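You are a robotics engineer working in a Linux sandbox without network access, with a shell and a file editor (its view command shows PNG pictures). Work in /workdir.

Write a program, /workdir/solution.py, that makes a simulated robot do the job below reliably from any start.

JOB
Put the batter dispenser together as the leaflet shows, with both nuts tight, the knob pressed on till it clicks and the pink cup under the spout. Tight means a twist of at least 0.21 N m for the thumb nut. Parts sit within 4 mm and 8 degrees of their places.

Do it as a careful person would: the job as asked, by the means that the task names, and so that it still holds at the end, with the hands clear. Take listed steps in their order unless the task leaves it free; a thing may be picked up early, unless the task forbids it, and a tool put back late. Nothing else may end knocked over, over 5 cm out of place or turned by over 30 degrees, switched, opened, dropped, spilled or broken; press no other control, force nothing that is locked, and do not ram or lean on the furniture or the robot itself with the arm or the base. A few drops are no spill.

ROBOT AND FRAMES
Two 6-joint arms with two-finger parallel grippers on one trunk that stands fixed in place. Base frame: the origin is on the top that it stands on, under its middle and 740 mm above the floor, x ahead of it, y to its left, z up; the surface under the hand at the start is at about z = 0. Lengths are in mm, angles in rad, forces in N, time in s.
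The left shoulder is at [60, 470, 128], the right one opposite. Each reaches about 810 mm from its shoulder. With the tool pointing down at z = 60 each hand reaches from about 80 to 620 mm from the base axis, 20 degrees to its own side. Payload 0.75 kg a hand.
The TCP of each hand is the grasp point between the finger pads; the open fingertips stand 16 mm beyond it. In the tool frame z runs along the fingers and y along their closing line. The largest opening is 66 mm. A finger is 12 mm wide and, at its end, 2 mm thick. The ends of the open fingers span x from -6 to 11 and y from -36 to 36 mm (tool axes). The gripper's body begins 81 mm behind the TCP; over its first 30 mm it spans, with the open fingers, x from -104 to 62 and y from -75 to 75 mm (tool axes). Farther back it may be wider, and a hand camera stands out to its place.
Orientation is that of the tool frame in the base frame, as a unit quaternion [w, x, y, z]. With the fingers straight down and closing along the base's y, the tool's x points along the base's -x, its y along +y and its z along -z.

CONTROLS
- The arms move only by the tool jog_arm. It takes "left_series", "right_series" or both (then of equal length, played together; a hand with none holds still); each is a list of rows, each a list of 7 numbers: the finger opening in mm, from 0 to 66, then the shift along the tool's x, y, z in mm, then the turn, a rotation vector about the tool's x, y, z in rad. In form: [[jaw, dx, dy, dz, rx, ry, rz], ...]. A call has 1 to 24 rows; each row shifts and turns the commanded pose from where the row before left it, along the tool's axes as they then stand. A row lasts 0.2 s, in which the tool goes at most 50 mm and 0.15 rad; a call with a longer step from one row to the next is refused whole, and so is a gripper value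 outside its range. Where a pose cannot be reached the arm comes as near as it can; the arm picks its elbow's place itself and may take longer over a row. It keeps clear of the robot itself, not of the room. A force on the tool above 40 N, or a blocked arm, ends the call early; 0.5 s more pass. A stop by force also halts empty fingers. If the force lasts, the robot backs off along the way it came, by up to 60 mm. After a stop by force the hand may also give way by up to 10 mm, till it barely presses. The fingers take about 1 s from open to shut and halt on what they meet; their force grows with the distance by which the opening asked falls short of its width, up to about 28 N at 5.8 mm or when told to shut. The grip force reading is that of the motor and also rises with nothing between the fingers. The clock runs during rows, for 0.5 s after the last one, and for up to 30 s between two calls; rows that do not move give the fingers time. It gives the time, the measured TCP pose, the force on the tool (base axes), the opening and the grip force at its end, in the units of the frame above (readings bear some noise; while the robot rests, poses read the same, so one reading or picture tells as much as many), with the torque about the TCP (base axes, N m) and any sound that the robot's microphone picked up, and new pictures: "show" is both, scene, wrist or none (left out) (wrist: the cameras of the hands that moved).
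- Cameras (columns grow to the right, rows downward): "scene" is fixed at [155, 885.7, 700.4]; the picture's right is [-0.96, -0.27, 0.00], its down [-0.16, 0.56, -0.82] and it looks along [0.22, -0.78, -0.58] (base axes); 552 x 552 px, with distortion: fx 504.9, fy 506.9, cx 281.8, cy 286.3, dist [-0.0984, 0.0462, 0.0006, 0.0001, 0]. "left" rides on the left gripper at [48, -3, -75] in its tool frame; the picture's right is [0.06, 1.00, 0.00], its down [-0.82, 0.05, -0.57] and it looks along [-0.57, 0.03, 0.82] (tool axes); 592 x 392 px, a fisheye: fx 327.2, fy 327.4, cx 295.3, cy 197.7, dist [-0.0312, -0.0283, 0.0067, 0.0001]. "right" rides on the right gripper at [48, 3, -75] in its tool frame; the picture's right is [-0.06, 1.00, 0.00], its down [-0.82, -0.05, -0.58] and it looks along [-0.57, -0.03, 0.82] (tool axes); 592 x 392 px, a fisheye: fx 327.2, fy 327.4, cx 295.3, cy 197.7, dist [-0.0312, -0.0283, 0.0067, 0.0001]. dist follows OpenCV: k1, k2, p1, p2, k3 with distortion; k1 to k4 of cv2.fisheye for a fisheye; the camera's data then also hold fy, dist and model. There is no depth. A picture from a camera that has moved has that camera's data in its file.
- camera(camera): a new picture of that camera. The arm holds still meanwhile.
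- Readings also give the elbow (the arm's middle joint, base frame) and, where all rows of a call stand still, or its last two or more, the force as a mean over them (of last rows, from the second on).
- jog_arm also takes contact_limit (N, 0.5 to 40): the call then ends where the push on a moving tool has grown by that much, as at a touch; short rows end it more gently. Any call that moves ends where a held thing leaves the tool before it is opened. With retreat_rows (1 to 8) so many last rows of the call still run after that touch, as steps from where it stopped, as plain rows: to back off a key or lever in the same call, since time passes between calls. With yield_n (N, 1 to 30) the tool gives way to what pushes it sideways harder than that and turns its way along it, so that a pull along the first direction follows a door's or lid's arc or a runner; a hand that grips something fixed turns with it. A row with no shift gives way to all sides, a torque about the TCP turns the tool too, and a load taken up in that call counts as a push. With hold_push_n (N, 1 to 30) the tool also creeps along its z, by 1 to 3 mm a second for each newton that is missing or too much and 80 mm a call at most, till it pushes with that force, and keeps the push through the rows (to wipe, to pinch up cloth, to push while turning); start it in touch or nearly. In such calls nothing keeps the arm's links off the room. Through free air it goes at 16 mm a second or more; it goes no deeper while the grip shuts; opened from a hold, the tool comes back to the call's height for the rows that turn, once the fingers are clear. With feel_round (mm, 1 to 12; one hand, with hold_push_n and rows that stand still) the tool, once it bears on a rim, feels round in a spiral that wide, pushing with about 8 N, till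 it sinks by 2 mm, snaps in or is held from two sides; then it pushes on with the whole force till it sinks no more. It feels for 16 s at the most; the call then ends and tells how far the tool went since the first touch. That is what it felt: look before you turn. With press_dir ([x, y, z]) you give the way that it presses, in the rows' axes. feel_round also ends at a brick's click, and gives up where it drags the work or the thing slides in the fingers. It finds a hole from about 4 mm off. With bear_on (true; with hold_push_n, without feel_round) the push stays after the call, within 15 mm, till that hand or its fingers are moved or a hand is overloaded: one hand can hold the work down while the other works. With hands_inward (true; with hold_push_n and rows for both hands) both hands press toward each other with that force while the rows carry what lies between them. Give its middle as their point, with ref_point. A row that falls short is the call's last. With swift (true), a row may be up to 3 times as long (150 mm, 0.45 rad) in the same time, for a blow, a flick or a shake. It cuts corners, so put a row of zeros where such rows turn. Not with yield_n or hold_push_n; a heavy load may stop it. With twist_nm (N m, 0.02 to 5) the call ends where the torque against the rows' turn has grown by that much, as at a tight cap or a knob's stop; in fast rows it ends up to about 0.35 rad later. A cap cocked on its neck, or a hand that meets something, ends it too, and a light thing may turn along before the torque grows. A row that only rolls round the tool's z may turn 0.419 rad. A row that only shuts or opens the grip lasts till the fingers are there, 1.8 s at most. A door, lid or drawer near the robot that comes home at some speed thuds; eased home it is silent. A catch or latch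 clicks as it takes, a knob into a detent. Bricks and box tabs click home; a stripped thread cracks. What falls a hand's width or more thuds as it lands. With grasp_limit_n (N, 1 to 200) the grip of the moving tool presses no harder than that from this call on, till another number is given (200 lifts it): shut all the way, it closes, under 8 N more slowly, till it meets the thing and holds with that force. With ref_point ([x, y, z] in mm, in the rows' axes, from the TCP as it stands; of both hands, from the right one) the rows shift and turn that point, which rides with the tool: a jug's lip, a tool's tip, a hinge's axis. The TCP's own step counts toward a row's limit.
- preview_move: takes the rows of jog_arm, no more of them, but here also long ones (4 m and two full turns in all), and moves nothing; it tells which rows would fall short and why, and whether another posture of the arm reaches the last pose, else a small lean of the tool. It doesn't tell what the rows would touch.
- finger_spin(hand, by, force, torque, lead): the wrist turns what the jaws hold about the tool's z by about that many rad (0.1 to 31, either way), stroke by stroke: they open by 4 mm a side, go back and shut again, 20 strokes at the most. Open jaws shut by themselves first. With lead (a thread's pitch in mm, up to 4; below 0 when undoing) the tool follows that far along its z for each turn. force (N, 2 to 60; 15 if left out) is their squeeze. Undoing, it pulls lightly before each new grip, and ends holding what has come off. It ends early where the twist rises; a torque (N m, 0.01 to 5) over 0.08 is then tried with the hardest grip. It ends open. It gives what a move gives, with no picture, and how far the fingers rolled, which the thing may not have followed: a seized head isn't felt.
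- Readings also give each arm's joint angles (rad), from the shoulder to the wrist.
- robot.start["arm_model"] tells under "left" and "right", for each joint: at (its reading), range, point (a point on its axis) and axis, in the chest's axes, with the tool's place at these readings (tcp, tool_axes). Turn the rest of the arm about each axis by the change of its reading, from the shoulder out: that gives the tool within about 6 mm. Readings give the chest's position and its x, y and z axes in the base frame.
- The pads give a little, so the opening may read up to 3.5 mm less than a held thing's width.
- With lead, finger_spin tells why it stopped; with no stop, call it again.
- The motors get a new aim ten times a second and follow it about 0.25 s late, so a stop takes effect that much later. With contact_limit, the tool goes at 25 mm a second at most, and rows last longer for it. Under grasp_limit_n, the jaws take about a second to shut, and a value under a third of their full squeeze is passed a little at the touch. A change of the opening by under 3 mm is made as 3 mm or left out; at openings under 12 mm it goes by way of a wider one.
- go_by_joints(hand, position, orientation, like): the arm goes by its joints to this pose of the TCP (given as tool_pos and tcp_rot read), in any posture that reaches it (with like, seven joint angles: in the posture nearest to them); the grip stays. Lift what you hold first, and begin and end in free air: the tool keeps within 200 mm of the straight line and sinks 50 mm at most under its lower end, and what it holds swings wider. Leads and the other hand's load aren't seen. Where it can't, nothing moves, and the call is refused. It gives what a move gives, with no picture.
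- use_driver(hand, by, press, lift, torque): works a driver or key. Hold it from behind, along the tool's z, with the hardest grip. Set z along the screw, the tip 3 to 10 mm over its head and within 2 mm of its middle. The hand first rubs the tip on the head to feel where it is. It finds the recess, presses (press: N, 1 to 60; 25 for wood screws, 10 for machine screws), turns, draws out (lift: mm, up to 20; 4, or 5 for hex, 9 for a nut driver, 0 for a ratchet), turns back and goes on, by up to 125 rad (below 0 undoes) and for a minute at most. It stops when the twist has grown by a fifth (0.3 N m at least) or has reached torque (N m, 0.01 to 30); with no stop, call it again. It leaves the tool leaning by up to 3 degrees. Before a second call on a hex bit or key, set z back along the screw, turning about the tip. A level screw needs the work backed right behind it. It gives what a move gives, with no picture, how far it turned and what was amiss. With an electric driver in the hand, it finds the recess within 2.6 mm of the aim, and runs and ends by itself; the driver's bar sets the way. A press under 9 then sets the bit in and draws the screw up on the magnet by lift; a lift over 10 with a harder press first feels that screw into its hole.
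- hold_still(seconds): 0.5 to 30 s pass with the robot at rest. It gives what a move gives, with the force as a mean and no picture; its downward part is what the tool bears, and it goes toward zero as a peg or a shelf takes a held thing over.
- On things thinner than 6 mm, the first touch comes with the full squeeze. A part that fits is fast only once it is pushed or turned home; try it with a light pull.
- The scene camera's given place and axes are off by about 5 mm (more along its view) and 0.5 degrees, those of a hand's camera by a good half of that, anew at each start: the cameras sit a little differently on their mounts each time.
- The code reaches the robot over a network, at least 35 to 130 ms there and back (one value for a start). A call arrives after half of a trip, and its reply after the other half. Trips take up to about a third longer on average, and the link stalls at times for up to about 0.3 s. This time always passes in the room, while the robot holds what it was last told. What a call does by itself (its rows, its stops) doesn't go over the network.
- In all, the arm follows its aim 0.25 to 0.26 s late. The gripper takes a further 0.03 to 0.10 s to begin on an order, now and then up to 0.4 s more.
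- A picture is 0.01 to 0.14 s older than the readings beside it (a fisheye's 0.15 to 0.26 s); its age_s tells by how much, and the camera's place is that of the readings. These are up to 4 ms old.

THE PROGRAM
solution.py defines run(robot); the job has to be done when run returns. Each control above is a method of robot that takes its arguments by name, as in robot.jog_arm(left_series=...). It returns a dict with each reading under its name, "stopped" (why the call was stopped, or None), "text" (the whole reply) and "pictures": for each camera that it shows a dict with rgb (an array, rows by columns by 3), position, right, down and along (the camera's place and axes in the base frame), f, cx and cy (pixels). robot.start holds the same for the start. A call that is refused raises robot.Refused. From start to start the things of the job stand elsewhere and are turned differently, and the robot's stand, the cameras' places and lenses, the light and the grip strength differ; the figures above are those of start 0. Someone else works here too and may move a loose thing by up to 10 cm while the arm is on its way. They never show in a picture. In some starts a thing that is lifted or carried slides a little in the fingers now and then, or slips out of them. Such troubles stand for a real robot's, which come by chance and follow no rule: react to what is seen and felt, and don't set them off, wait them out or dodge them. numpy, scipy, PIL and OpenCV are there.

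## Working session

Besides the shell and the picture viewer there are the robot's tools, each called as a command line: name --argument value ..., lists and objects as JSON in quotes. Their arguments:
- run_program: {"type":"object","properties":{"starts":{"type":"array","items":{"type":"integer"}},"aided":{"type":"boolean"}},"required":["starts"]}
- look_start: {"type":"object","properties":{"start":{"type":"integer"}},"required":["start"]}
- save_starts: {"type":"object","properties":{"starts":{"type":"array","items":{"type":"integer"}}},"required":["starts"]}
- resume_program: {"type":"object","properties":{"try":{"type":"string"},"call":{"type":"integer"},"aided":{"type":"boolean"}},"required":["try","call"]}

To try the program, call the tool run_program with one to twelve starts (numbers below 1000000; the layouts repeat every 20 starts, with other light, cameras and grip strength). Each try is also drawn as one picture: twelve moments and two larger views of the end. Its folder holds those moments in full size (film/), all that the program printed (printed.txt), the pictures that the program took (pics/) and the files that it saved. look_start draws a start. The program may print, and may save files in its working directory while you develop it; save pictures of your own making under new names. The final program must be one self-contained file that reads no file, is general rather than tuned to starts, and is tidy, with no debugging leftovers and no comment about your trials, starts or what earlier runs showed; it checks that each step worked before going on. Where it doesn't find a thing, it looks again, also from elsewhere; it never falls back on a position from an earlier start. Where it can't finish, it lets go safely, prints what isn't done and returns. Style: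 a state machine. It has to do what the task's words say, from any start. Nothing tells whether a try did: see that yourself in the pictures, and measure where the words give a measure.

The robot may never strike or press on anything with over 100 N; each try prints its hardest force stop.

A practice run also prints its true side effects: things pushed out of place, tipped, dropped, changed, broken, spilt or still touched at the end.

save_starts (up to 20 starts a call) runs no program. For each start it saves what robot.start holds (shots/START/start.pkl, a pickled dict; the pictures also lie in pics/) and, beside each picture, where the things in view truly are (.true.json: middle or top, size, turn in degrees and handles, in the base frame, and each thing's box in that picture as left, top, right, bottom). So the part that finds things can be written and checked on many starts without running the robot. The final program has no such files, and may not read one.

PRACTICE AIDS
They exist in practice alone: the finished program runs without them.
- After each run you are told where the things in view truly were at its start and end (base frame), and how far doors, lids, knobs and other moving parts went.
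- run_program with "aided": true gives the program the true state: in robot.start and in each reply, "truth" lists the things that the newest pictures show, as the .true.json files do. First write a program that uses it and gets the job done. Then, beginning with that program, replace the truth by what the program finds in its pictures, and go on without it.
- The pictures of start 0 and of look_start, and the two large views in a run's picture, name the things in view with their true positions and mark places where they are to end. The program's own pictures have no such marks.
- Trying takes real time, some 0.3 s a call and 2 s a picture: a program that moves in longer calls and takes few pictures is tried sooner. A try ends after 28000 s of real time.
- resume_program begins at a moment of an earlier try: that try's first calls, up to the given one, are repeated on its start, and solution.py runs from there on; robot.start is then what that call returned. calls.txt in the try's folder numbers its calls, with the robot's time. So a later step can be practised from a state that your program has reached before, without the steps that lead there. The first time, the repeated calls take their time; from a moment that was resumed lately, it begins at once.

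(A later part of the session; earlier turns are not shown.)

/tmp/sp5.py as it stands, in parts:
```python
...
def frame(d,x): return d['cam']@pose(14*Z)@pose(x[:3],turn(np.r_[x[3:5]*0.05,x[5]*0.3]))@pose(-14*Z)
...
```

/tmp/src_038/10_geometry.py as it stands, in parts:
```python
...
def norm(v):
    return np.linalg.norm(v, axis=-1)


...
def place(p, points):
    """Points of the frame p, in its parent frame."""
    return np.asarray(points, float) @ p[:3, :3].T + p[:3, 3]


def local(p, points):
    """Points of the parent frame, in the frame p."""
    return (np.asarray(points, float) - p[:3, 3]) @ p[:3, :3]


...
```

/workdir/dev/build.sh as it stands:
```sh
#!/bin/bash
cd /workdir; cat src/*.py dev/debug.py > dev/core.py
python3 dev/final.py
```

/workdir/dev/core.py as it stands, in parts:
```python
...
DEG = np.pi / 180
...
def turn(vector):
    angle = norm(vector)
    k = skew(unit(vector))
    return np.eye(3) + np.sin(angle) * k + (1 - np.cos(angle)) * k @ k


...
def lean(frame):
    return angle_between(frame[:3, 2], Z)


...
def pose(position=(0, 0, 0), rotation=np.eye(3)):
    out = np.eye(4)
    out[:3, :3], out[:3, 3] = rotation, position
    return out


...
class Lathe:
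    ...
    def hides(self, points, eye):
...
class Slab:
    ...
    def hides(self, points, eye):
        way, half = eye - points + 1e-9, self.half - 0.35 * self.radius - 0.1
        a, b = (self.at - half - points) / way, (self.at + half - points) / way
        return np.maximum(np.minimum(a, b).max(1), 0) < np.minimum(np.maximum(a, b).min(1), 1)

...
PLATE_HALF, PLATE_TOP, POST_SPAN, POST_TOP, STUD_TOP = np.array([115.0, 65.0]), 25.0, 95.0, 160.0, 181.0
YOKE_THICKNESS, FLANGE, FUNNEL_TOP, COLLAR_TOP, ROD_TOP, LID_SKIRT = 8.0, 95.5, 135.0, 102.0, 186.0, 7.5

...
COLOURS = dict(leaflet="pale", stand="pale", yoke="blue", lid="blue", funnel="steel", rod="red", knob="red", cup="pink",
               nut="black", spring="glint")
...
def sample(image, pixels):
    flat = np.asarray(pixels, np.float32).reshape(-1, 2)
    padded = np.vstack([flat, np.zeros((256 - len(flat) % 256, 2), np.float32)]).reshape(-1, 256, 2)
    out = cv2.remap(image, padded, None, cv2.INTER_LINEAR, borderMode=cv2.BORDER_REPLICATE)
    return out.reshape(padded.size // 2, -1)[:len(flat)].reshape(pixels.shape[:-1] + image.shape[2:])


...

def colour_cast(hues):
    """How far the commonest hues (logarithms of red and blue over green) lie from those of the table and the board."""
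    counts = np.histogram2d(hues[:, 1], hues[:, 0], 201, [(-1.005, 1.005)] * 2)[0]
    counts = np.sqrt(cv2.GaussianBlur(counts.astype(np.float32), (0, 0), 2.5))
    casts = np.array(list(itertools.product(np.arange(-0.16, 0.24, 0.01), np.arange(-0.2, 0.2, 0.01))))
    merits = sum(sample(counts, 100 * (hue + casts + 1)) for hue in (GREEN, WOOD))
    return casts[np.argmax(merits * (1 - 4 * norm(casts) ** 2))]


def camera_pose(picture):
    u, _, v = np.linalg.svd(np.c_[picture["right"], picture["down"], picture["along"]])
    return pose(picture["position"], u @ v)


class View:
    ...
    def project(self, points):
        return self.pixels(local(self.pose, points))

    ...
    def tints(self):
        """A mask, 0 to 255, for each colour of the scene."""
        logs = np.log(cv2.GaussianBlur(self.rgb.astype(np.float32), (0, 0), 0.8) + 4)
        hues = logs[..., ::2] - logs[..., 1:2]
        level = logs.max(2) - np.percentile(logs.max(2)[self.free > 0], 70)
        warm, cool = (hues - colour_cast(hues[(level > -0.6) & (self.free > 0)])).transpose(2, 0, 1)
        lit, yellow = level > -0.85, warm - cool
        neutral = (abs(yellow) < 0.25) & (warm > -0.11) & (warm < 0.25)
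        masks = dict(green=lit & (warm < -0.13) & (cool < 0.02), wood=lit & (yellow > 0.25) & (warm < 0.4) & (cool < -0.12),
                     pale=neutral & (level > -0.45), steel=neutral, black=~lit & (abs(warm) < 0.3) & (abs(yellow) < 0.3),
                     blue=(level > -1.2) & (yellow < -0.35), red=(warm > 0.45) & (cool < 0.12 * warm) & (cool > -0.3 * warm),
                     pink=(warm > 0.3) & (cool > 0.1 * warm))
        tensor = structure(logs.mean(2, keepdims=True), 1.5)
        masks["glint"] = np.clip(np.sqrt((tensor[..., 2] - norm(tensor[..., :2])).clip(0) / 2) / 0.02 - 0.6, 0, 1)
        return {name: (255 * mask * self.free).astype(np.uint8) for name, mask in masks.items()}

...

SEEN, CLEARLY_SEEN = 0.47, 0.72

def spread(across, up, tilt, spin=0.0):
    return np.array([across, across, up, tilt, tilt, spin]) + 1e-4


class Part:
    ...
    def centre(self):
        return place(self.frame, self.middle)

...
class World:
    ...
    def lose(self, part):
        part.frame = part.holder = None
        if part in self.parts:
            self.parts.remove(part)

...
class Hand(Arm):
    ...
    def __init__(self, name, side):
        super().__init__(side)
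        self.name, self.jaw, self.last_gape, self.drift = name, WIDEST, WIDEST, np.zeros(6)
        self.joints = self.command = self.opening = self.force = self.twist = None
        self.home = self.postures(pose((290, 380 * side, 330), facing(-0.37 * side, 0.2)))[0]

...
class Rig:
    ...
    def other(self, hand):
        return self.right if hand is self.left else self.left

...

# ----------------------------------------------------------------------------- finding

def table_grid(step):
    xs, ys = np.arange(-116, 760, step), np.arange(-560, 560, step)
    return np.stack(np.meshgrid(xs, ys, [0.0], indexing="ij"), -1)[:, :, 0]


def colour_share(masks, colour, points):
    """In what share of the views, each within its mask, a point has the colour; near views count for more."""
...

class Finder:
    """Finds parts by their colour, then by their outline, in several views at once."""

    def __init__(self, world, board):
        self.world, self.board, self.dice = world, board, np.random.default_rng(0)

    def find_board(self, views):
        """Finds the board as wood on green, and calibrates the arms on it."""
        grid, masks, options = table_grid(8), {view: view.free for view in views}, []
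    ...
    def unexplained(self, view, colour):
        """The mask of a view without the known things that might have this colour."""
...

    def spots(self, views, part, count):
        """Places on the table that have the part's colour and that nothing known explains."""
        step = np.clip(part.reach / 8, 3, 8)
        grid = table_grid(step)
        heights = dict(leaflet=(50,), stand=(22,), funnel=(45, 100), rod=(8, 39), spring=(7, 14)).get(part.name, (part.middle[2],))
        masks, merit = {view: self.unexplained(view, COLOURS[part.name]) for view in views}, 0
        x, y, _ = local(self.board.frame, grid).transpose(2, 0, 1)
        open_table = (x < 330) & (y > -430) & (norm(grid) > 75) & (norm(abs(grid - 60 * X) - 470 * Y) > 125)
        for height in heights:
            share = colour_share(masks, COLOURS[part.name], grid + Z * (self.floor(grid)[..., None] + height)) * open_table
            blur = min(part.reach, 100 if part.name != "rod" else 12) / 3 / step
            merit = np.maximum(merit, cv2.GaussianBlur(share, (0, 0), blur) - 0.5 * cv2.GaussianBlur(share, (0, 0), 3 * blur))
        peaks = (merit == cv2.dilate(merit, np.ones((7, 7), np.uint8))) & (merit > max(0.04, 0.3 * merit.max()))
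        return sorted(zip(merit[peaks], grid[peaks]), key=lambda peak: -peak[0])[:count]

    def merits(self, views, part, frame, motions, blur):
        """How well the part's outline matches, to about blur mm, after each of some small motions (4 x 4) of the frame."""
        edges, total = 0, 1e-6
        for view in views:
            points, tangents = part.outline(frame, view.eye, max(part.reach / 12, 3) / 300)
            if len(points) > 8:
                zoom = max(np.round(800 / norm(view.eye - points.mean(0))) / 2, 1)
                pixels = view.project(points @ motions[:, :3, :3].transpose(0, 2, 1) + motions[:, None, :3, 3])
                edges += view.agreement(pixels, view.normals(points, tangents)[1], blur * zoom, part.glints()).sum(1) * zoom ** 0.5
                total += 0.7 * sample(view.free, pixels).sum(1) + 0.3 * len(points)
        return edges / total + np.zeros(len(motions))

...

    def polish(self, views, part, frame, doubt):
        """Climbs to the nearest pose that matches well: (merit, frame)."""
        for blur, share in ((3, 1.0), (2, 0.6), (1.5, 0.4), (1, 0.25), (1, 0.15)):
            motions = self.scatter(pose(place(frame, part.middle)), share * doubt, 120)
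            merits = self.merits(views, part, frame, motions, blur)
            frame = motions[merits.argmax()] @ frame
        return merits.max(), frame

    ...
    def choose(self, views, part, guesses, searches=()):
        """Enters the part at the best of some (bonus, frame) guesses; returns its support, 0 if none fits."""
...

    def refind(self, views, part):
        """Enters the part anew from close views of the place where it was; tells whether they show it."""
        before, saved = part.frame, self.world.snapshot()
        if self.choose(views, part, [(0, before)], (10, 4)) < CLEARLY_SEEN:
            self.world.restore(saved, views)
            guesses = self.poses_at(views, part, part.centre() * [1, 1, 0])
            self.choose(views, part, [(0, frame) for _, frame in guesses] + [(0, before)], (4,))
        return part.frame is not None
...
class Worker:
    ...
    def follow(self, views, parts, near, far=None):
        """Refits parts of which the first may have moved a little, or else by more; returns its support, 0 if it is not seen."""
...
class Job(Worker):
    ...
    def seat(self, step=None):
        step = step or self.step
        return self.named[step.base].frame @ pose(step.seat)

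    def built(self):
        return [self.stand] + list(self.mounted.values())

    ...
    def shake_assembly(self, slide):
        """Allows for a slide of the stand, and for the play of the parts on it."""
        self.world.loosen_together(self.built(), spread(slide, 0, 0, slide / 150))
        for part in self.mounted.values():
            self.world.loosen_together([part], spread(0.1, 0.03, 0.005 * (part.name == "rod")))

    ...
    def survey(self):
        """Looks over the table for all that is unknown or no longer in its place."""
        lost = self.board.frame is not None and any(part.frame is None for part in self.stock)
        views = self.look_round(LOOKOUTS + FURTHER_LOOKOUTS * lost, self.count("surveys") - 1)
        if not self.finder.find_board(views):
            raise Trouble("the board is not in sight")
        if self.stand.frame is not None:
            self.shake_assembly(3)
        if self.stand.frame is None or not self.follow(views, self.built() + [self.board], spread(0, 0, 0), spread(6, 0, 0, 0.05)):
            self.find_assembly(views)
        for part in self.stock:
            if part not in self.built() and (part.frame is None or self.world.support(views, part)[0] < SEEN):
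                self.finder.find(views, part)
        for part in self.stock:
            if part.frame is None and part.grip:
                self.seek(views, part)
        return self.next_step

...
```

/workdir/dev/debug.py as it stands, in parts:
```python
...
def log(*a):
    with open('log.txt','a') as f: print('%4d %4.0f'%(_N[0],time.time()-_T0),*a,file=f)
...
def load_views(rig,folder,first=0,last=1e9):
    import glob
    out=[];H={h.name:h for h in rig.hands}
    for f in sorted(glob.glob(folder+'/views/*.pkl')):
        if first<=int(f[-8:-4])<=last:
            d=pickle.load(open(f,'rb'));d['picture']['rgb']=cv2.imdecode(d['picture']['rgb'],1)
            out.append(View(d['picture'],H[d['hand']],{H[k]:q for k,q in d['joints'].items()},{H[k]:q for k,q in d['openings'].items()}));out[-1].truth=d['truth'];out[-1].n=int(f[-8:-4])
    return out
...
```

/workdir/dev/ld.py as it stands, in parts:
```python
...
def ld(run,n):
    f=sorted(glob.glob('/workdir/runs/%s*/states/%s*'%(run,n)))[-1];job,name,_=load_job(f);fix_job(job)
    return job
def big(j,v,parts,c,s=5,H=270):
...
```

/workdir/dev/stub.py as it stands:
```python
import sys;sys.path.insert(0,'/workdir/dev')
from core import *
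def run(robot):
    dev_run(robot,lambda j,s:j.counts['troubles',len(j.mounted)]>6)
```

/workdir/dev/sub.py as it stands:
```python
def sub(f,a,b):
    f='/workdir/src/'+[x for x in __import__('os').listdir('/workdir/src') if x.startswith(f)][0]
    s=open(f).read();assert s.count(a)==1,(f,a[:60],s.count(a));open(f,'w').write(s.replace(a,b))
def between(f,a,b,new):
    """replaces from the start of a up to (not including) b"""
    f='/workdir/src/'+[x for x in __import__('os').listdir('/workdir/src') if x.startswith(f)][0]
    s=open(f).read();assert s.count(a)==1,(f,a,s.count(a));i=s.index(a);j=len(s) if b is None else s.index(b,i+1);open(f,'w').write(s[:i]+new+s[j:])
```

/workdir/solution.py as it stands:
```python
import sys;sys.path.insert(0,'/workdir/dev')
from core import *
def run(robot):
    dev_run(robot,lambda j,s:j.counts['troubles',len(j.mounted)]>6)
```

View /workdir/view/a.jpg

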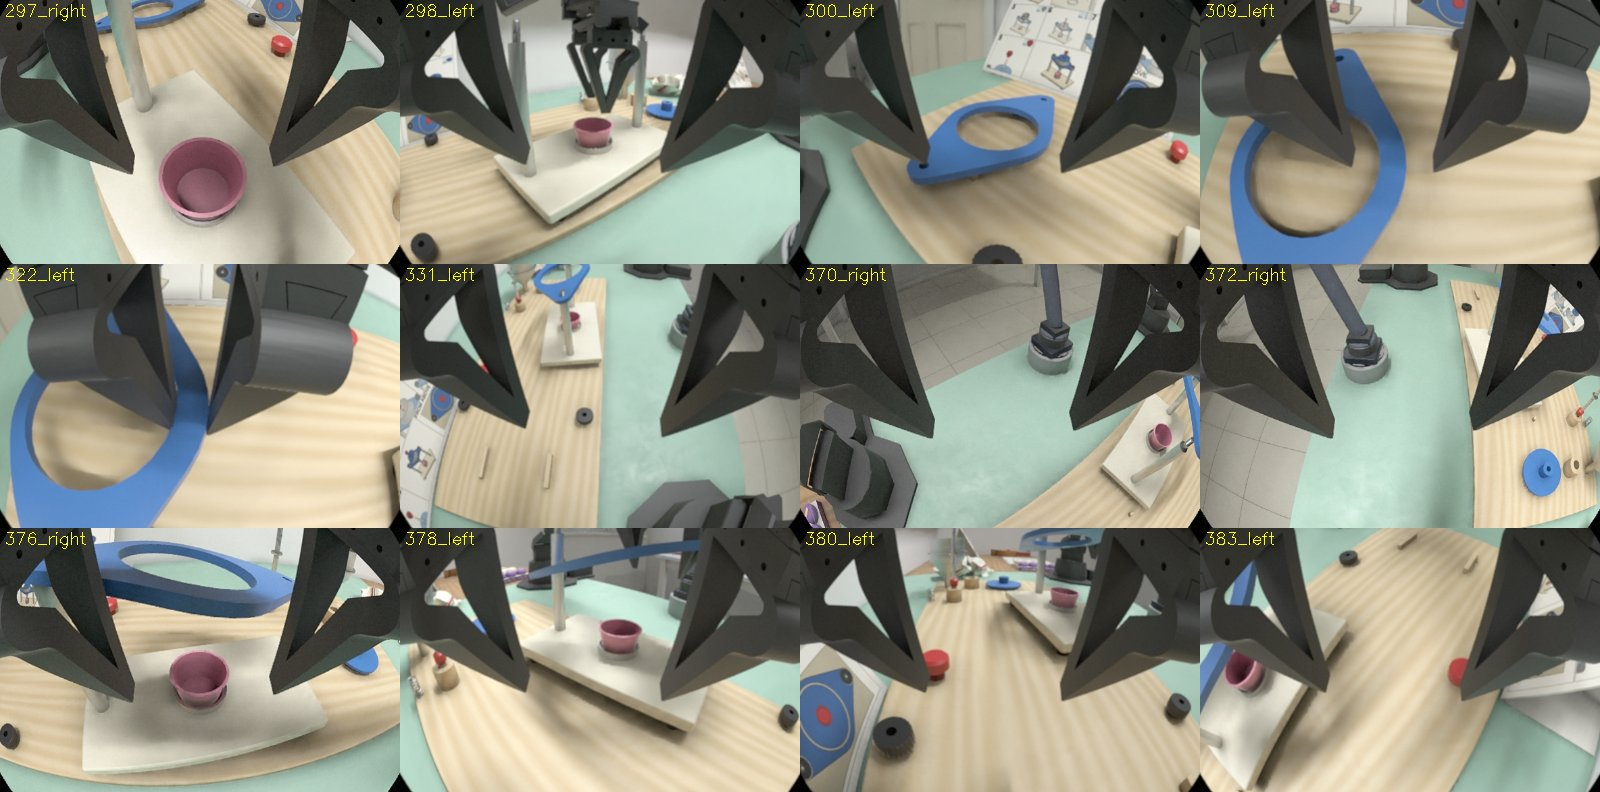

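```bash
cd /workdir; cat dev/sub.py; head -30 src/10_geometry.py; cat > /tmp/e1.py <<'EOF'
exec(open('/workdir/dev/sub.py').read())
between('50','def colour_cast(hues):','def camera_pose',
'''def colour_cast(counts, near, reach):
    """How far the two commonest hues (logarithms of red and blue over green) lie from those of the table and the board."""
    counts = np.sqrt(cv2.GaussianBlur(counts.astype(np.float32), (0, 0), 2.5) + 1)
    steps = np.arange(-reach, reach + 0.005, 0.01)
    casts = near + np.stack(np.meshgrid(steps, steps), -1).reshape(-1, 2)
    return casts[np.argmax(np.prod([sample(counts, 100 * (hue + casts + 1)) for hue in (GREEN, WOOD)], 0))]


''')
sub('50','''        warm, cool = (hues - colour_cast(hues[(level > -0.6) & (self.free > 0)])).transpose(2, 0, 1)
''','''        counts = np.histogram2d(*hues[(level > -0.6) & (self.free > 0)].T[::-1], 201, [(-1.005, 1.005)] * 2)[0]
        self.owner.hues += counts
        warm, cool = (hues - colour_cast(counts, colour_cast(self.owner.hues, 0, 0.55), 0.04)).transpose(2, 0, 1)
''')
sub('70','''        self.joints = self.command = self.opening''','''        self.hues = np.zeros((201, 201))
        self.joints = self.command = self.opening''')
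sub('78','''# ----------------------------------------------------------------------------- finding
''','''# ----------------------------------------------------------------------------- finding

# The outline of the bare part of the table, in the board's frame.
TABLE = np.array([(-425, -440, 0), (375, -440, 0), (375, 590, 0), (-425, 590, 0), (-425, -440, 0)])

''')
sub('78','''        masks, merit = {view: self.unexplained(view, COLOURS[part.name]) for view in views}, 0
        x, y, _ = local(self.board.frame, grid).transpose(2, 0, 1)
        open_table = (x < 330) & (y > -430) & (norm(grid) > 75) & (norm(abs(grid - 60 * X) - 470 * Y) > 125)
''','''        masks, merit = {view: self.unexplained(view, COLOURS[part.name]) * self.table_mask(view) for view in views}, 0
        open_table = (norm(grid) > 75) & (norm(abs(grid - 60 * X) - 470 * Y) > 125)
''')
sub('78','''    def spots(self, views, part, count):''','''    def table_mask(self, view):
        outline = place(self.board.frame, np.linspace(TABLE[:-1], TABLE[1:], 20, axis=1).reshape(-1, 3))
        return cv2.fillPoly(np.zeros_like(view.free), [view.project(outline).round().astype(np.int32)], 1)

    def spots(self, views, part, count):''')
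EOF
python3 /tmp/e1.py; grep -n "def fix_job" -A25 dev/debug.py
```

```text
def sub(f,a,b):
    f='/workdir/src/'+[x for x in __import__('os').listdir('/workdir/src') if x.startswith(f)][0]
    s=open(f).read();assert s.count(a)==1,(f,a[:60],s.count(a));open(f,'w').write(s.replace(a,b))
def between(f,a,b,new):
    """replaces from the start of a up to (not including) b"""
    f='/workdir/src/'+[x for x in __import__('os').listdir('/workdir/src') if x.startswith(f)][0]
    s=open(f).read();assert s.count(a)==1,(f,a,s.count(a));i=s.index(a);j=len(s) if b is None else s.index(b,i+1);open(f,'w').write(s[:i]+new+s[j:])
"""Puts the batter dispenser together: cup, yoke, nuts, funnel, rod, spring, lid, knob.

All parts are found and followed by fitting their outlines to the pictures. The same
fit calibrates both arms, so poses below are true poses: 4 x 4 matrices, in mm.
"""
import collections
import functools
import itertools

import cv2
import numpy as np
from scipy.sparse import csr_matrix
from scipy.sparse.csgraph import shortest_path
from scipy.spatial import ConvexHull, cKDTree
from scipy.spatial.transform import Rotation

X, Y, Z = np.eye(3)
DEG = np.pi / 180


# ------------------------------------------------------------------------- geometry

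def norm(v):
    return np.linalg.norm(v, axis=-1)


def unit(v):
    v = np.asarray(v, float)
    return v / (norm(v)[..., None] + 1e-12)

89:def fix_job(job):
90-    new=lambda s:[t for t in STEPS if t.name==s[1] and np.sign(t.seat[0])==np.sign(s[5][0])][0]
91-    job.mounted={new(s):p for s,p in job.mounted.items()}
92-    if job.step: job.step=new(job.step)
93-    job.rig.clicks=getattr(job.rig,'clicks',0)
94-    for p in job.stock+[job.board]: p.held_solids=getattr(p,'held_solids',p.solids)
95-    for h in job.rig.hands: h.last_gape=getattr(h,'last_gape',47.)
96-    for k,v in dict(at_guide=False,origin=None,counts=collections.Counter(),stand_ready=True,clicks_before=0,idle_twists={h:[0.05] for h in job.rig.hands}).items():
97-        if not hasattr(job,k): setattr(job,k,v)
98-_play=Rig.play
99-def _pl(s,tracks,stride=35.0,rest=1,**o):
100-    b={h:(h.joints,h.command,h.drift.copy()) for h in tracks}
101-    try: _play(s,tracks,stride,rest,**o)
102-    finally:
103-        r=s.robot.last
104-        with open('trace.pkl','ab') as f:
105-            for h in tracks: pickle.dump(dict(n=_N[0],hand=h.name,q0=b[h][0],c0=b[h][1],drift=b[h][2],q=h.joints,c=h.command,stride=stride,rest=rest,f=r[h.name+'_wrist_force'],t=r[h.name+'_ft_torque'],
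106-                load=next((p.name for p in s.world.parts if p.holder is h),None),text=r['text'] if _N[0]%40==0 else None,keys=list(r) if _N[0]%40==0 else None),f)
107-Rig.play=_pl
108-
109-# ---- own drops, to test the recovery
110-DROP={}
111-_jog=Rig.jog
112-def _dropjog(s,series,**o):
113-    h=DROP.get('hand')
114-    if h in series:
```

```bash
cd /workdir; cat > /tmp/e2.py <<'EOF'
exec(open('/workdir/dev/sub.py').read())
sub('10','from scipy.sparse import','from scipy.ndimage import gaussian_filter\nfrom scipy.sparse import')
sub('78','''    def refind(self, views, part):''','''    def find_propped(self, views, part, seat):
        """Enters a part that has fallen onto or against the dispenser, in whatever attitude; tells whether the views show it."""
        colour, plug, found = COLOURS[part.name], part.name == "rod", []
        mark, steps = 39 * Z if plug else part.middle, np.arange(-200, 201, 8.0)
        grid = np.stack(np.meshgrid(seat[0, 3] + steps, seat[1, 3] + steps, np.arange(16, 280, 8.0), indexing="ij"), -1)
        share = colour_share({view: self.unexplained(view, colour) for view in views}, colour, grid)
        steps = np.linspace(-1, 1, 5) * np.clip(part.reach / 5, 6, 20)
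        motions, tilt = np.array([pose(shift) for shift in itertools.product(steps, repeat=3)]), min(8 / part.reach, 0.2)
        for anchor in grid.reshape(-1, 3)[gaussian_filter(share, 0.5 if plug else part.reach / 24).argmax()], place(seat, mark) + 20 * Z:
            near = sorted((view for view in views if sample(view.free, view.project(anchor[None]))[0] > 0), key=lambda view: norm(view.eye - anchor))[:5]
            options = []
            for rotation in all_attitudes(part):
                frame = pose(anchor - rotation @ mark, rotation)
                merits = self.merits(near, part, frame, motions, 3)
                options.append((merits.max(), motions[merits.argmax()] @ frame))
            found += [self.polish(near, part, frame, spread(*[steps[1] - steps[0]] * 2, tilt, tilt)) for _, frame in sorted(options, key=lambda option: -option[0])[:6]]
        if self.choose(views, part, [(0, frame) for _, frame in found], (8, 4)) < PROPPED_SEEN:
            self.world.lose(part)
        return part.frame is not None

    def refind(self, views, part):''')
sub('78','''class Finder:''','''def all_attitudes(part):
    """Rotations all round, as far as they differ for the part."""
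    flat = part.name == "yoke"
    return [turn(Z * heading) @ turn(Y * tilt) @ turn(Z * spin) for tilt in np.arange(0, 91 if flat else 181, 15) * DEG
            for heading in np.linspace(0, 2 * np.pi, 1 + int(24 * np.sin(tilt)), endpoint=False) for spin in np.arange(0, 180 if flat else 1, 15) * DEG]


class Finder:''')
sub('60','SEEN, CLEARLY_SEEN = 0.47, 0.72','SEEN, PROPPED_SEEN, CLEARLY_SEEN = 0.47, 0.55, 0.72')
EOF
python3 /tmp/e2.py; sed -i "s/    for h in job.rig.hands: h.last_gape=getattr(h,'last_gape',47.)/    for h in job.rig.hands: h.last_gape=getattr(h,'last_gape',47.);h.hues=getattr(h,'hues',np.zeros((201,201)))/" dev/debug.py; bash dev/build.sh; cat > /tmp/p1.py <<'EOF'
exec(open('/workdir/dev/ld.py').read())
import time
run=sys.argv[1];d='/workdir/runs/'+run
n=[int(l.split()[0]) for l in open(d+'/log.txt') if 'STATE survey' in l][int(sys.argv[2])]
j=ld(run,'%04d_survey'%n);V=load_views(j.rig,d,n,n+60)[:20];print(n,len(V))
j.finder.find_board(V);j.shake_assembly(3);j.follow(V,j.built()+[j.board],spread(0,0,0),spread(6,0,0,0.05))
j.world.lose(j.part);t=time.time()
print(j.finder.find_propped(V,j.part,j.seat()),time.time()-t)
if j.part.frame is not None: print(j.part.centre(),lean(j.part.frame)/DEG)
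print([ (t['centre'],t['tilt']) for v in V for t in v.truth or [] if j.part.name in t['name'].split()[-1]][-1:])
EOF
export OMP_NUM_THREADS=1; (python3 /tmp/p1.py 048_start1042 -3 > /tmp/o1 2>&1 &  python3 /tmp/p1.py 047_start203 -3 > /tmp/o2 2>&1; wait); python3 /tmp/p1.py 047_start205 -3 > /tmp/o3 2>&1; cat /tmp/o1 /tmp/o2 /tmp/o3 | grep -v "follow\|board\|^ [0-9 ]*\." | cut -c1-150
```

```text
unused ['find_propped']
undefined set()
2530 lines; longest 168
455 20
      yoke bonus 0.00 support 0.80 3023 [317.3  28.3 153.1] tilt 16
      yoke bonus 0.00 support 0.80 3023 [317.3  28.3 153.1] tilt 16
      yoke bonus 0.00 support 0.78 3019 [317.4  28.4 152.9] tilt 16
      yoke bonus 0.00 support 0.26 2836 [308.   41.1 170.5] tilt 27
      yoke bonus 0.00 support 0.80 3024 [317.2  28.2 153.1] tilt 16
      yoke bonus 0.00 support 0.80 3024 [317.3  28.4 153.1] tilt 16
      yoke bonus 0.00 support 0.22 2528 [332.2  40.8 177.3] tilt 40
      yoke bonus 0.00 support 0.23 2681 [337.8  53.6 169.8] tilt 42
      yoke bonus 0.00 support 0.25 2586 [330.2  58.7 175.8] tilt 44
      yoke bonus 0.00 support 0.24 2460 [321.3  11.4 187.5] tilt 39
      yoke bonus 0.00 support 0.24 2373 [329.9   8.9 180.7] tilt 40
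      yoke bonus 0.00 support 0.23 2478 [334.7  37.6 176. ] tilt 40
True 30.32969880104065
[317.3  28.4 153.1] 15.662722120582057
[([320.0, 30.0, 152.0], 16)]
823 20
      rod bonus 0.00 support 0.19 1030 [419.6  98.  258. ] tilt 72
      rod bonus 0.00 support 0.16 253 [452.3 145.7 331.3] tilt 44
      rod bonus 0.00 support 0.32 273 [361.3  16.9 317.9] tilt 60
      rod bonus 0.00 support 0.16 293 [434.3 132.1 305.6] tilt 99
      rod bonus 0.00 support 0.21 631 [425.1 103.2 268.5] tilt 127
      rod bonus 0.00 support 0.22 322 [370.5  32.  334.9] tilt 22
      rod bonus 0.00 support 0.42 744 [322.4 -11.5 216.6] tilt 28
      rod bonus 0.00 support 0.23 814 [310.3 -44.  192.6] tilt 42
      rod bonus 0.00 support 0.32 477 [259.5  48.3 184.2] tilt 47
      rod bonus 0.00 support 0.27 787 [319.1 -30.9 214.5] tilt 8
      rod bonus 0.00 support 0.23 552 [264.4  57.1 166.5] tilt 63
      rod bonus 0.00 support 0.34 598 [292.    0.6  73.8] tilt 138
False 14.470475435256958
[([316.0, -9.0, 198.0], 20)]
712 20
      rod bonus 0.00 support 0.73 1148 [ 324.9 -108.   131.2] tilt 12
      rod bonus 0.00 support 0.42 1146 [ 324.8 -106.4  132.7] tilt 14
      rod bonus 0.00 support 0.33 1298 [350.8 -79.   74.4] tilt 119
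      rod bonus 0.00 support 0.29 978 [350. -98. 101.] tilt 10
      rod bonus 0.00 support 0.22 1075 [343.  -47.9 124.1] tilt 33
      rod bonus 0.00 support 0.23 1034 [ 291.2 -152.6   66.9] tilt 47
      rod bonus 0.00 support 0.32 298 [229.3 -42.9 187.3] tilt 44
      rod bonus 0.00 support 0.29 357 [229.5 -48.1 186.6] tilt 45
      rod bonus 0.00 support 0.23 704 [332.8 -61.2 194.6] tilt 45
      rod bonus 0.00 support 0.23 324 [221.9 -44.9 179.2] tilt 54
      rod bonus 0.00 support 0.29 264 [294.1  20.6  99. ] tilt 136
      rod bonus 0.00 support 0.24 617 [306.7 -61.  202.4] tilt 22
True 15.323374271392822
[ 324.9 -108.   131.2] 12.403831505513875
[([324.0, -109.0, 130.0], 12)]
```

```bash
cd /workdir; cat > /tmp/p2.py <<'EOF'
exec(open('/workdir/dev/ld.py').read())
run='047_start203';d='/workdir/runs/'+run;n=823
j=ld(run,'%04d_survey'%n);V=load_views(j.rig,d,n,n+90);print(n,len(V))
core.log=lambda *a:0
j.finder.find_board(V[:20]);j.shake_assembly(3);j.follow(V[:20],j.built()+[j.board],spread(0,0,0),spread(6,0,0,0.05))
c=np.array([316,-9,215.]);ims=[]
for v in V:
    u=v.project(c[None])
    if sample(v.free,u)[0]>0: 
        o=np.ascontiguousarray(big(j,v,[j.named['funnel']],c,1.6,160));cv2.putText(o,str(v.n),(4,16),0,0.55,(0,255,255),1);ims.append(o)
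while len(ims)%5: ims.append(0*ims[0])
cv2.imwrite('/workdir/view/a.jpg',np.vstack([np.hstack(ims[i:i+5]) for i in range(0,len(ims),5)]))
EOF
OMP_NUM_THREADS=1 python3 /tmp/p2.py
```

```text
823 40
```

View /workdir/view/a.jpg

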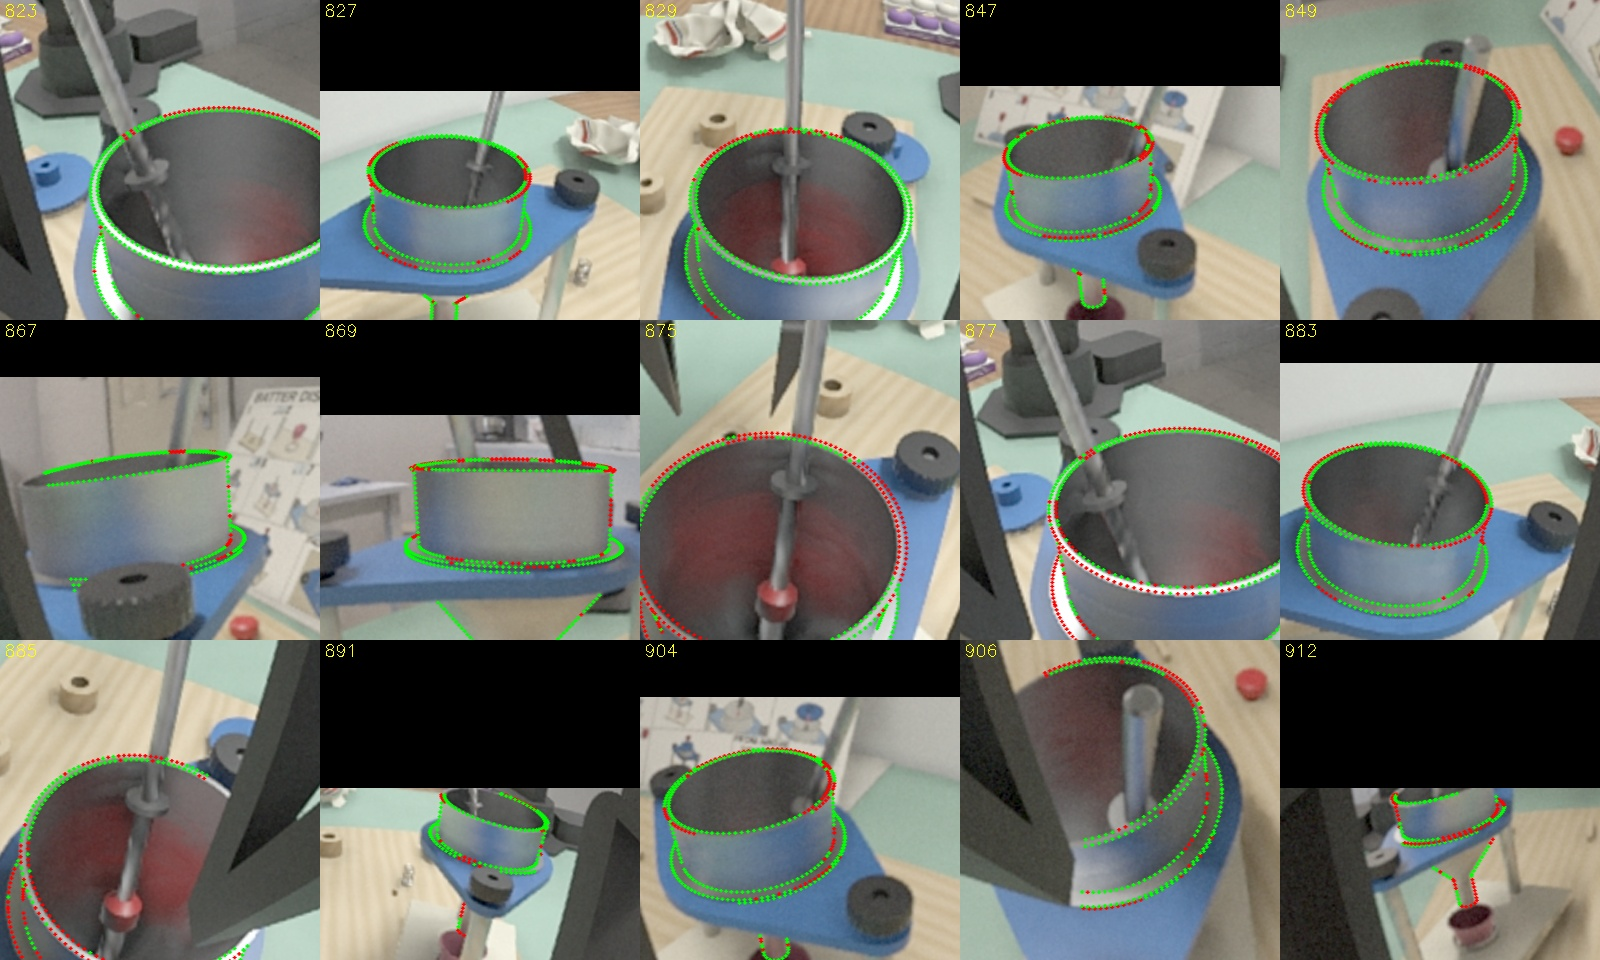

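```bash
cd /workdir; cp -r src /tmp/src_bak1; cat > /tmp/e3.py <<'EOF'
exec(open('/workdir/dev/sub.py').read())
sub('78','''    def merits(self, views, part, frame, motions, blur):
        """How well the part's outline matches, to about blur mm, after each of some small motions (4 x 4) of the frame."""''','''    def merits(self, views, part, frame, motions, blur, covers=()):
        """How well the part's outline matches, to about blur mm, after each of some small motions (4 x 4) of the frame."""''')
sub('78','''            if len(points) > 8:
                zoom''','''            for cover in covers:
                shown = ~cover.hides(cover.frame, points, view.eye)
                points, tangents, total = points[shown], tangents[shown], total + 0.3 * np.sum(~shown)
            if len(points) > 8:
                zoom''')
sub('78','def polish(self, views, part, frame, doubt):','def polish(self, views, part, frame, doubt, covers=()):')
sub('78','merits = self.merits(views, part, frame, motions, blur)','merits = self.merits(views, part, frame, motions, blur, covers)')
sub('78','merits = self.merits(near, part, frame, motions, 3)','merits = self.merits(near, part, frame, motions, 3, covers)')
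sub('78','2, tilt, tilt)) for _','2, tilt, tilt), covers) for _')
sub('78','''        colour, plug, found = COLOURS''','''        covers = [other for other in self.world.parts if other.name == "funnel"]
        colour, plug, found = COLOURS''')
EOF
python3 /tmp/e3.py; bash dev/build.sh; export OMP_NUM_THREADS=1; (python3 /tmp/p1.py 047_start203 -2 > /tmp/o1 2>&1 &  python3 /tmp/p1.py 047_start203 -3 > /tmp/o2 2>&1; wait); (python3 /tmp/p1.py 047_start203 -4 > /tmp/o3 2>&1 &  python3 /tmp/p1.py 047_start203 -5 > /tmp/o4 2>&1; wait);  cat /tmp/o[1234] | grep -v "follow\|board\|^ [0-9 ]*\." | cut -c1-150
```

```text
unused ['find_propped']
undefined set()
2534 lines; longest 176
877 20
      rod bonus 0.00 support 0.26 1082 [322.6 -10.5 219.9] tilt 40
      rod bonus 0.00 support 0.24 1250 [305.8  13.6 258. ] tilt 62
      rod bonus 0.00 support 0.17 1110 [304.   22.6 261.7] tilt 51
      rod bonus 0.00 support 0.19 1177 [302.   -3.5 237.8] tilt 89
      rod bonus 0.00 support 0.45 958 [319.5 -13.1 213.6] tilt 23
      rod bonus 0.00 support 0.24 1367 [318.5  11.4 252.7] tilt 52
      rod bonus 0.00 support 0.73 856 [318.8  -9.7 200.4] tilt 21
      rod bonus 0.00 support 0.75 848 [318.4 -10.5 200. ] tilt 20
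      rod bonus 0.00 support 0.27 1094 [335.2 -44.  178.5] tilt 72
      rod bonus 0.00 support 0.75 845 [318.5 -10.3 200.1] tilt 20
      rod bonus 0.00 support 0.76 845 [318.5 -10.3 200.2] tilt 20
      rod bonus 0.00 support 0.30 846 [331.2 -19.9 174.3] tilt 69
True 16.38098406791687
[318.5 -10.3 200.2] 20.313556930145143
[([316.0, -9.0, 198.0], 20)]
823 20
      rod bonus 0.00 support 0.19 1030 [419.6  98.  258. ] tilt 72
      rod bonus 0.00 support 0.16 253 [452.3 145.7 331.3] tilt 44
      rod bonus 0.00 support 0.32 273 [361.3  16.9 317.9] tilt 60
      rod bonus 0.00 support 0.16 293 [434.3 132.1 305.6] tilt 99
      rod bonus 0.00 support 0.21 631 [425.1 103.2 268.5] tilt 127
      rod bonus 0.00 support 0.22 322 [370.5  32.  334.9] tilt 22
      rod bonus 0.00 support 0.67 615 [318.5 -10.1 200.2] tilt 20
      rod bonus 0.00 support 0.51 761 [319.6 -15.9 214.4] tilt 20
      rod bonus 0.00 support 0.45 743 [322.  -11.9 215.9] tilt 26
      rod bonus 0.00 support 0.22 723 [312.6 -32.4 200.5] tilt 49
      rod bonus 0.00 support 0.47 693 [317.8  -3.3 203.3] tilt 35
      rod bonus 0.00 support 0.30 707 [312.9 -29.8 215.1] tilt 15
True 12.21939730644226
[318.5 -10.1 200.2] 20.396537614848253
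[([316.0, -9.0, 198.0], 20)]
767 20
      rod bonus 0.00 support 0.31 113 [281.  -77.  334.4] tilt 7
      rod bonus 0.00 support 0.19 347 [304.2 -57.2 334.5] tilt 2
      rod bonus 0.00 support 0.32 193 [277.5 -74.8 331.5] tilt 19
      rod bonus 0.00 support 0.26 339 [284.6 -57.  321.8] tilt 36
      rod bonus 0.00 support 0.21 340 [304.5 -59.9 330.4] tilt 16
      rod bonus 0.00 support 0.40 130 [308.3 -61.2 331.7] tilt 18
      rod bonus 0.00 support 0.33 654 [320.4   0.9 205.8] tilt 32
      rod bonus 0.00 support 0.63 557 [318.4 -12.1 198.7] tilt 18
      rod bonus 0.00 support 0.69 559 [318.6  -8.6 200.7] tilt 22
      rod bonus 0.00 support 0.69 557 [318.4  -9.2 200.5] tilt 21
      rod bonus 0.00 support 0.34 410 [286.9  19.3 169.9] tilt 80
      rod bonus 0.00 support 0.17 1325 [330.8 -73.1 164. ] tilt 57
True 13.751344680786133
[318.4  -9.2 200.5] 21.043749703238053
[([316.0, -9.0, 198.0], 20)]
243 20
      yoke bonus 0.00 support 0.40 3364 [367.  265.4  30.7] tilt 3
      yoke bonus 0.00 support 0.28 2187 [370.3 266.3  14. ] tilt 14
      yoke bonus 0.00 support 0.87 3298 [367.1 265.3  30.1] tilt 3
      yoke bonus 0.00 support 0.34 3354 [366.7 265.5  29.8] tilt 4
      yoke bonus 0.00 support 0.40 3020 [369.  265.2  20.4] tilt 9
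      yoke bonus 0.00 support 0.87 3296 [367.1 265.3  30. ] tilt 3
      yoke bonus 0.00 support 0.30 2703 [328.7   1.7 180.1] tilt 43
      yoke bonus 0.00 support 0.27 2709 [329.1  -5.  179.9] tilt 43
      yoke bonus 0.00 support 0.27 2912 [335.8  -4.3 174.8] tilt 41
      yoke bonus 0.00 support 0.27 2818 [327.1 -14.7 189.7] tilt 43
      yoke bonus 0.00 support 0.27 1945 [290.8   9.4 219.8] tilt 41
      yoke bonus 0.00 support 0.29 2967 [337.9   0.2 174.3] tilt 42
True 43.352068185806274
[367.1 265.3  30.1] 2.952418290356732
[([364.0, 266.0, 30.0], 3)]
```

```bash
cd /workdir; sed -n '70,130p' src/75_space.py; cat > /tmp/e4.py <<'EOF'
exec(open('/workdir/dev/sub.py').read())
sub('90','''        for part in self.stock:
            if part.frame is None and part.grip:
''','''        if self.part and self.part.frame is None:
            self.finder.find_propped(views, self.part, self.seat())
        for part in self.stock:
            if part.frame is None and part.grip:
''')
between('78','    def find_propped(','    def refind(','''    def poses_about(self, views, part, mark, anchor):
        """The likeliest poses of a part, in whatever attitude, that have a point of it near an anchor: (merit, frame) each."""
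        views = [view for view in views if sample(view.free, view.project(anchor[None]))[0] > 0]
        views = sorted(views, key=lambda view: norm(view.eye - anchor))[:5]
        stride, tilt, found = np.clip(part.reach / 10, 3, 10), min(8 / part.reach, 0.2), []
        motions = np.array([pose(stride * np.array(shift)) for shift in itertools.product(range(-2, 3), repeat=3)])
        covers = [other for other in self.world.parts if other.name == "funnel"]
        for rotation in all_attitudes(part):
            frame = pose(anchor - rotation @ mark, rotation)
            merits = self.merits(views, part, frame, motions, 3, covers)
            found.append((merits.max(), motions[merits.argmax()] @ frame))
        found = sorted(found, key=lambda option: -option[0])[:6]
        return [self.polish(views, part, frame, spread(stride, stride, tilt, tilt), covers) for _, frame in found]

    def find_propped(self, views, part, seat):
        """Enters a part that has fallen onto or against the dispenser, at its colour or near its seat; tells whether it is there."""
        colour, steps = COLOURS[part.name], np.arange(-200, 201, 8.0)
        mark, size = (PLUG * Z, 12) if part.name == "rod" else (part.middle, part.reach)
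        grid = np.stack(np.meshgrid(seat[0, 3] + steps, seat[1, 3] + steps, np.arange(16, 280, 8.0), indexing="ij"), -1)
        share = gaussian_filter(colour_share({view: self.unexplained(view, colour) for view in views}, colour, grid), size / 24)
        anchors = grid.reshape(-1, 3)[share.argmax()], place(seat, mark) + 20 * Z
        guesses = [(0, frame) for anchor in anchors for _, frame in self.poses_about(views, part, mark, anchor)]
        if self.choose(views, part, guesses, (8, 4)) < PROPPED_SEEN:
            self.world.lose(part)
        return part.frame is not None

''')
sub('30','YOKE_THICKNESS, FLANGE, FUNNEL_TOP, COLLAR_TOP, ROD_TOP, LID_SKIRT = 8.0, 95.5, 135.0, 102.0, 186.0, 7.5','YOKE_THICKNESS, FLANGE, FUNNEL_TOP, PLUG, COLLAR_TOP, ROD_TOP, LID_SKIRT = 8.0, 95.5, 135.0, 39.0, 102.0, 186.0, 7.5')
sub('78','rod=(8, 39)','rod=(8, PLUG)')
EOF
python3 /tmp/e4.py; bash dev/build.sh; OMP_NUM_THREADS=1 python3 /tmp/p1.py 047_start203 -2 | tail -3; grep -n "STATE survey" runs/048_start1042/log.txt runs/047_start20[345]/log.txt | cut -c1-90; head -5 runs/048_start1042/calls.txt; grep -n -m3 "left the tool" runs/048_start1042/calls.txt | cut -c1-200
```

```text
        return path if all(self.gap(joints) > margin for joints, margin in zip(path, np.broadcast_to(margins, len(path)))) else None

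    def route(self, start, goal):
        """Waypoints to the goal, if need be by way of the home posture; or None."""
        route, home = self.search(start, goal, 24, 0.08) or self.search(start, goal, 14, 0.03), self.hand.home
        if route is None and min(travel(start, home), travel(goal, home)) > 40 and self.gap(home) > 14:
            legs = self.route(start, home), self.route(home, goal)
            route = legs[0] + legs[1] if all(legs) else None
        return route

    def search(self, start, goal, margin, widening):
        """Waypoints that keep the margin, which shrinks only toward ends that lie nearer to things; or None."""
        ends = [(joints, self.gap(joints) - 1.5) for joints in (start, goal)]

        def spare(joints):
            return self.gap(joints) - min(margin, *(gap + widening * travel(joints, end) for end, gap in ends))

        def passable(a, b):
            share, length = 0.0, travel(a, b) + 1e-6
            while share < 1:
                room = spare(a + (b - a) * share)
                if room < 0:
                    return False
                share += max(room, 9) / length
            return True

        if passable(start, goal):
            return [goal]
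        dice, nodes = np.random.default_rng(0), [start, goal, self.hand.home]
        for end, rise in itertools.product((start, goal), (40, 90, 160)):
            tool = self.hand.tool(end)
            ways = [Z, -tool[:3, 2]] + [unit(aside + Z / 2) for aside in (X, Y, -X, -Y) if rise < 100]
            ways = [self.hand.posture_near(shifted(tool, way * rise), end) for way in ways]
            nodes += [joints for joints in ways + [end - np.eye(6)[1] * rise / 400] if joints is not None]
        verdicts = {}
        for spread in (0.15, 0.3, 0.45):
            nodes += [start + (goal - start) * dice.random() + dice.normal([0, -spread, 0, 0, 0, 0], spread) for _ in range(24)]
            inside = [(joints > JOINT_RANGE[:, 0] + 0.1).all() and (joints < JOINT_RANGE[:, 1] - 0.1).all() for joints in nodes]
            usable = np.array([i < 2 or (inside[i] and spare(joints) >= 0) for i, joints in enumerate(nodes)])
            lengths = (travel(np.array(nodes)[:, None], np.array(nodes)) + 60) * np.outer(usable, usable)
            for _ in range(150):
                for edge in [edge for edge, good in verdicts.items() if not good]:
                    lengths[edge] = 0
                before, chain = shortest_path(lengths, indices=0, return_predecessors=True)[1], [1]
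                while chain[0] > 0:
                    chain.insert(0, before[chain[0]])
                if chain[0] < 0:
                    break
                for edge in zip(chain, chain[1:]):
                    if edge not in verdicts:
                        verdicts[edge] = passable(nodes[edge[0]], nodes[edge[1]])
                    if not verdicts[edge]:
                        break
                else:
                    return [nodes[i] for i in chain[1:]]
        return None


unused []
undefined set()
2541 lines; longest 152
True 18.46285128593445
[318.5 -10.3 200.2] 20.313556930145143
[([316.0, -9.0, 198.0], 20)]
runs/048_start1042/log.txt:1:   0    0 STATE survey None
runs/048_start1042/log.txt:102: 114  268 STATE survey the cup in the ring
runs/048_start1042/log.txt:171: 188  412 STATE survey the cup in the ring
runs/048_start1042/log.txt:226: 287  529 STATE survey the yoke on the posts
runs/048_start1042/log.txt:261: 345  611 STATE survey the yoke on the posts
runs/048_start1042/log.txt:296: 399  689 STATE survey the yoke on the posts
runs/048_start1042/log.txt:331: 455  766 STATE survey the yoke on the posts
runs/048_start1042/log.txt:359: 507  836 STATE survey the yoke on the posts
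runs/048_start1042/log.txt:394: 564  913 STATE survey the yoke on the posts
runs/047_start203/log.txt:2:   0    0 STATE survey None
runs/047_start203/log.txt:81:  71  254 STATE survey the cup in the ring
runs/047_start203/log.txt:103: 123  311 STATE survey the cup in the ring
runs/047_start203/log.txt:174: 243  458 STATE survey the yoke on the posts
runs/047_start203/log.txt:550: 767 1105 STATE survey the rod in the funnel
runs/047_start203/log.txt:583: 823 1199 STATE survey the rod in the funnel
runs/047_start203/log.txt:611: 877 1286 STATE survey the rod in the funnel
runs/047_start203/log.txt:651: 938 1389 STATE survey the rod in the funnel
runs/047_start204/log.txt:2:   0    0 STATE survey None
runs/047_start204/log.txt:119: 138  317 STATE survey the cup in the ring
runs/047_start204/log.txt:175: 238  413 STATE survey the yoke on the posts
runs/047_start204/log.txt:255: 357  536 STATE survey the first nut tight
runs/047_start204/log.txt:569: 803 1081 STATE survey the funnel in the yoke
runs/047_start204/log.txt:608: 863 1189 STATE survey the funnel in the yoke
runs/047_start204/log.txt:647: 922 1282 STATE survey the funnel in the yoke
runs/047_start204/log.txt:686: 983 1388 STATE survey the funnel in the yoke
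runs/047_start205/log.txt:2:   0    0 STATE survey None
runs/047_start205/log.txt:153: 153  326 STATE survey the first nut tight
runs/047_start205/log.txt:349: 420  654 STATE survey the second nut tight
runs/047_start205/log.txt:516: 661  947 STATE survey the rod in the funnel
runs/047_start205/log.txt:545: 712 1029 STATE survey the rod in the funnel
runs/047_start205/log.txt:574: 763 1113 STATE survey the rod in the funnel
runs/047_start205/log.txt:602: 814 1198 STATE survey the rod in the funnel
1 2.6 s jog_arm
2 5.8 s jog_arm
3 8.9 s jog_arm
4 9.0 s camera
5 12.0 s jog_arm
```

```bash
cd /workdir; echo /workdir/runs/048_start1042/states/0287_survey.pkl > dev/resume.txt; cp dev/stub.py solution.py; wc -l runs/048_start1042/calls.txt; sed -n '281,289p' runs/048_start1042/calls.txt
```

```text
616 runs/048_start1042/calls.txt
281 554.4 s jog_arm
282 554.4 s camera
283 559.9 s jog_arm
284 561.9 s jog_arm
285 564.5 s jog_arm
286 566.0 s jog_arm
287 568.6 s jog_arm
288 572.4 s jog_arm
289 573.7 s jog_arm
```

resume_program --try "048_start1042" --call 287 --aided true

```text
start 1042: the program ran to its end; ended at 2315 s after 907 calls; force stops 0; side effects: none; picture: runs/054_start1042/film.png
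truly, at the start (base frame, mm): dispenser stand middle [282.0, 102.0, 97.0], turned 178.0 degrees; small pink cup middle [256.0, -97.0, 27.0], turned -90.0 degrees; funnel yoke middle [351.0, 363.0, 28.0], turned 0.0 degrees; batter funnel middle [489.0, -233.0, 80.0], turned 127.0 degrees; valve rod middle [466.0, -107.0, 105.0], turned -90.0 degrees; valve spring middle [517.0, -117.0, 26.0], turned 20.0 degrees; funnel lid middle [344.0, -223.0, 27.0], turned 115.0 degrees; thumb nut middle [236.0, 259.0, 21.0], turned 111.0 degrees; thumb nut middle [501.0, 245.0, 21.0], turned -72.0 degrees; valve knob middle [476.0, 157.0, 25.0], turned 36.0 degrees; dispenser board middle [366.0, 78.0, 20.0], turned -90.0 degrees; steamer cloth middle [473.0, -485.0, 27.0], its own corners [[395.0, -432.0, 3.0], [362.0, -537.0, 2.0], [506.0, -556.0, 0.0], [500.0, -347.0, 47.0]], 25% lying open; purple puto pack middle [146.0, -635.0, 23.0], turned 3.0 degrees; dispenser leaflet middle [638.0, 378.0, 133.0], turned -90.0 degrees
truly, at the end (base frame, mm): dispenser stand middle [303.0, 22.0, 103.0], turned -81.0 degrees; small pink cup middle [303.0, 23.0, 53.0], turned -80.0 degrees; funnel yoke middle [303.0, 22.0, 176.0], turned -81.0 degrees; batter funnel middle [303.0, 23.0, 151.0], turned 161.0 degrees; valve rod middle [384.0, -45.0, 44.0], turned -91.0 degrees; valve spring middle [534.0, -113.0, 26.0], turned 21.0 degrees; funnel lid middle [363.0, -224.0, 27.0], turned 116.0 degrees; thumb nut middle [287.0, 116.0, 188.0], turned 82.0 degrees; thumb nut middle [318.0, -71.0, 188.0], turned 175.0 degrees; valve knob middle [486.0, 160.0, 25.0], turned 38.0 degrees; dispenser board middle [378.0, 78.0, 20.0], turned -89.0 degrees; dispenser leaflet middle [638.0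, 378.0, 133.0], turned -90.0 degrees; steamer cloth middle [473.0, -485.0, 27.0], its own corners [[395.0, -432.0, 3.0], [362.0, -537.0, 2.0], [506.0, -556.0, 0.0], [500.0, -347.0, 47.0]], 25% lying open
Trouble in next_step: the nut is not in sight
Trouble in approach: a move was stopped: stopped in row 6 (right hand): the held thing left the tool; the commanded pose is now the measured one
Trouble in search_guide: the rod is not in sight
Trouble in choose_grasp: there is no way to take the rod
Trouble in choose_grasp: there is no way to take the rod
Trouble in pick: the rod is not where it was
Trouble in next_step: the rod is not in sight
Trouble in choose_grasp: there is no way to take the rod
```

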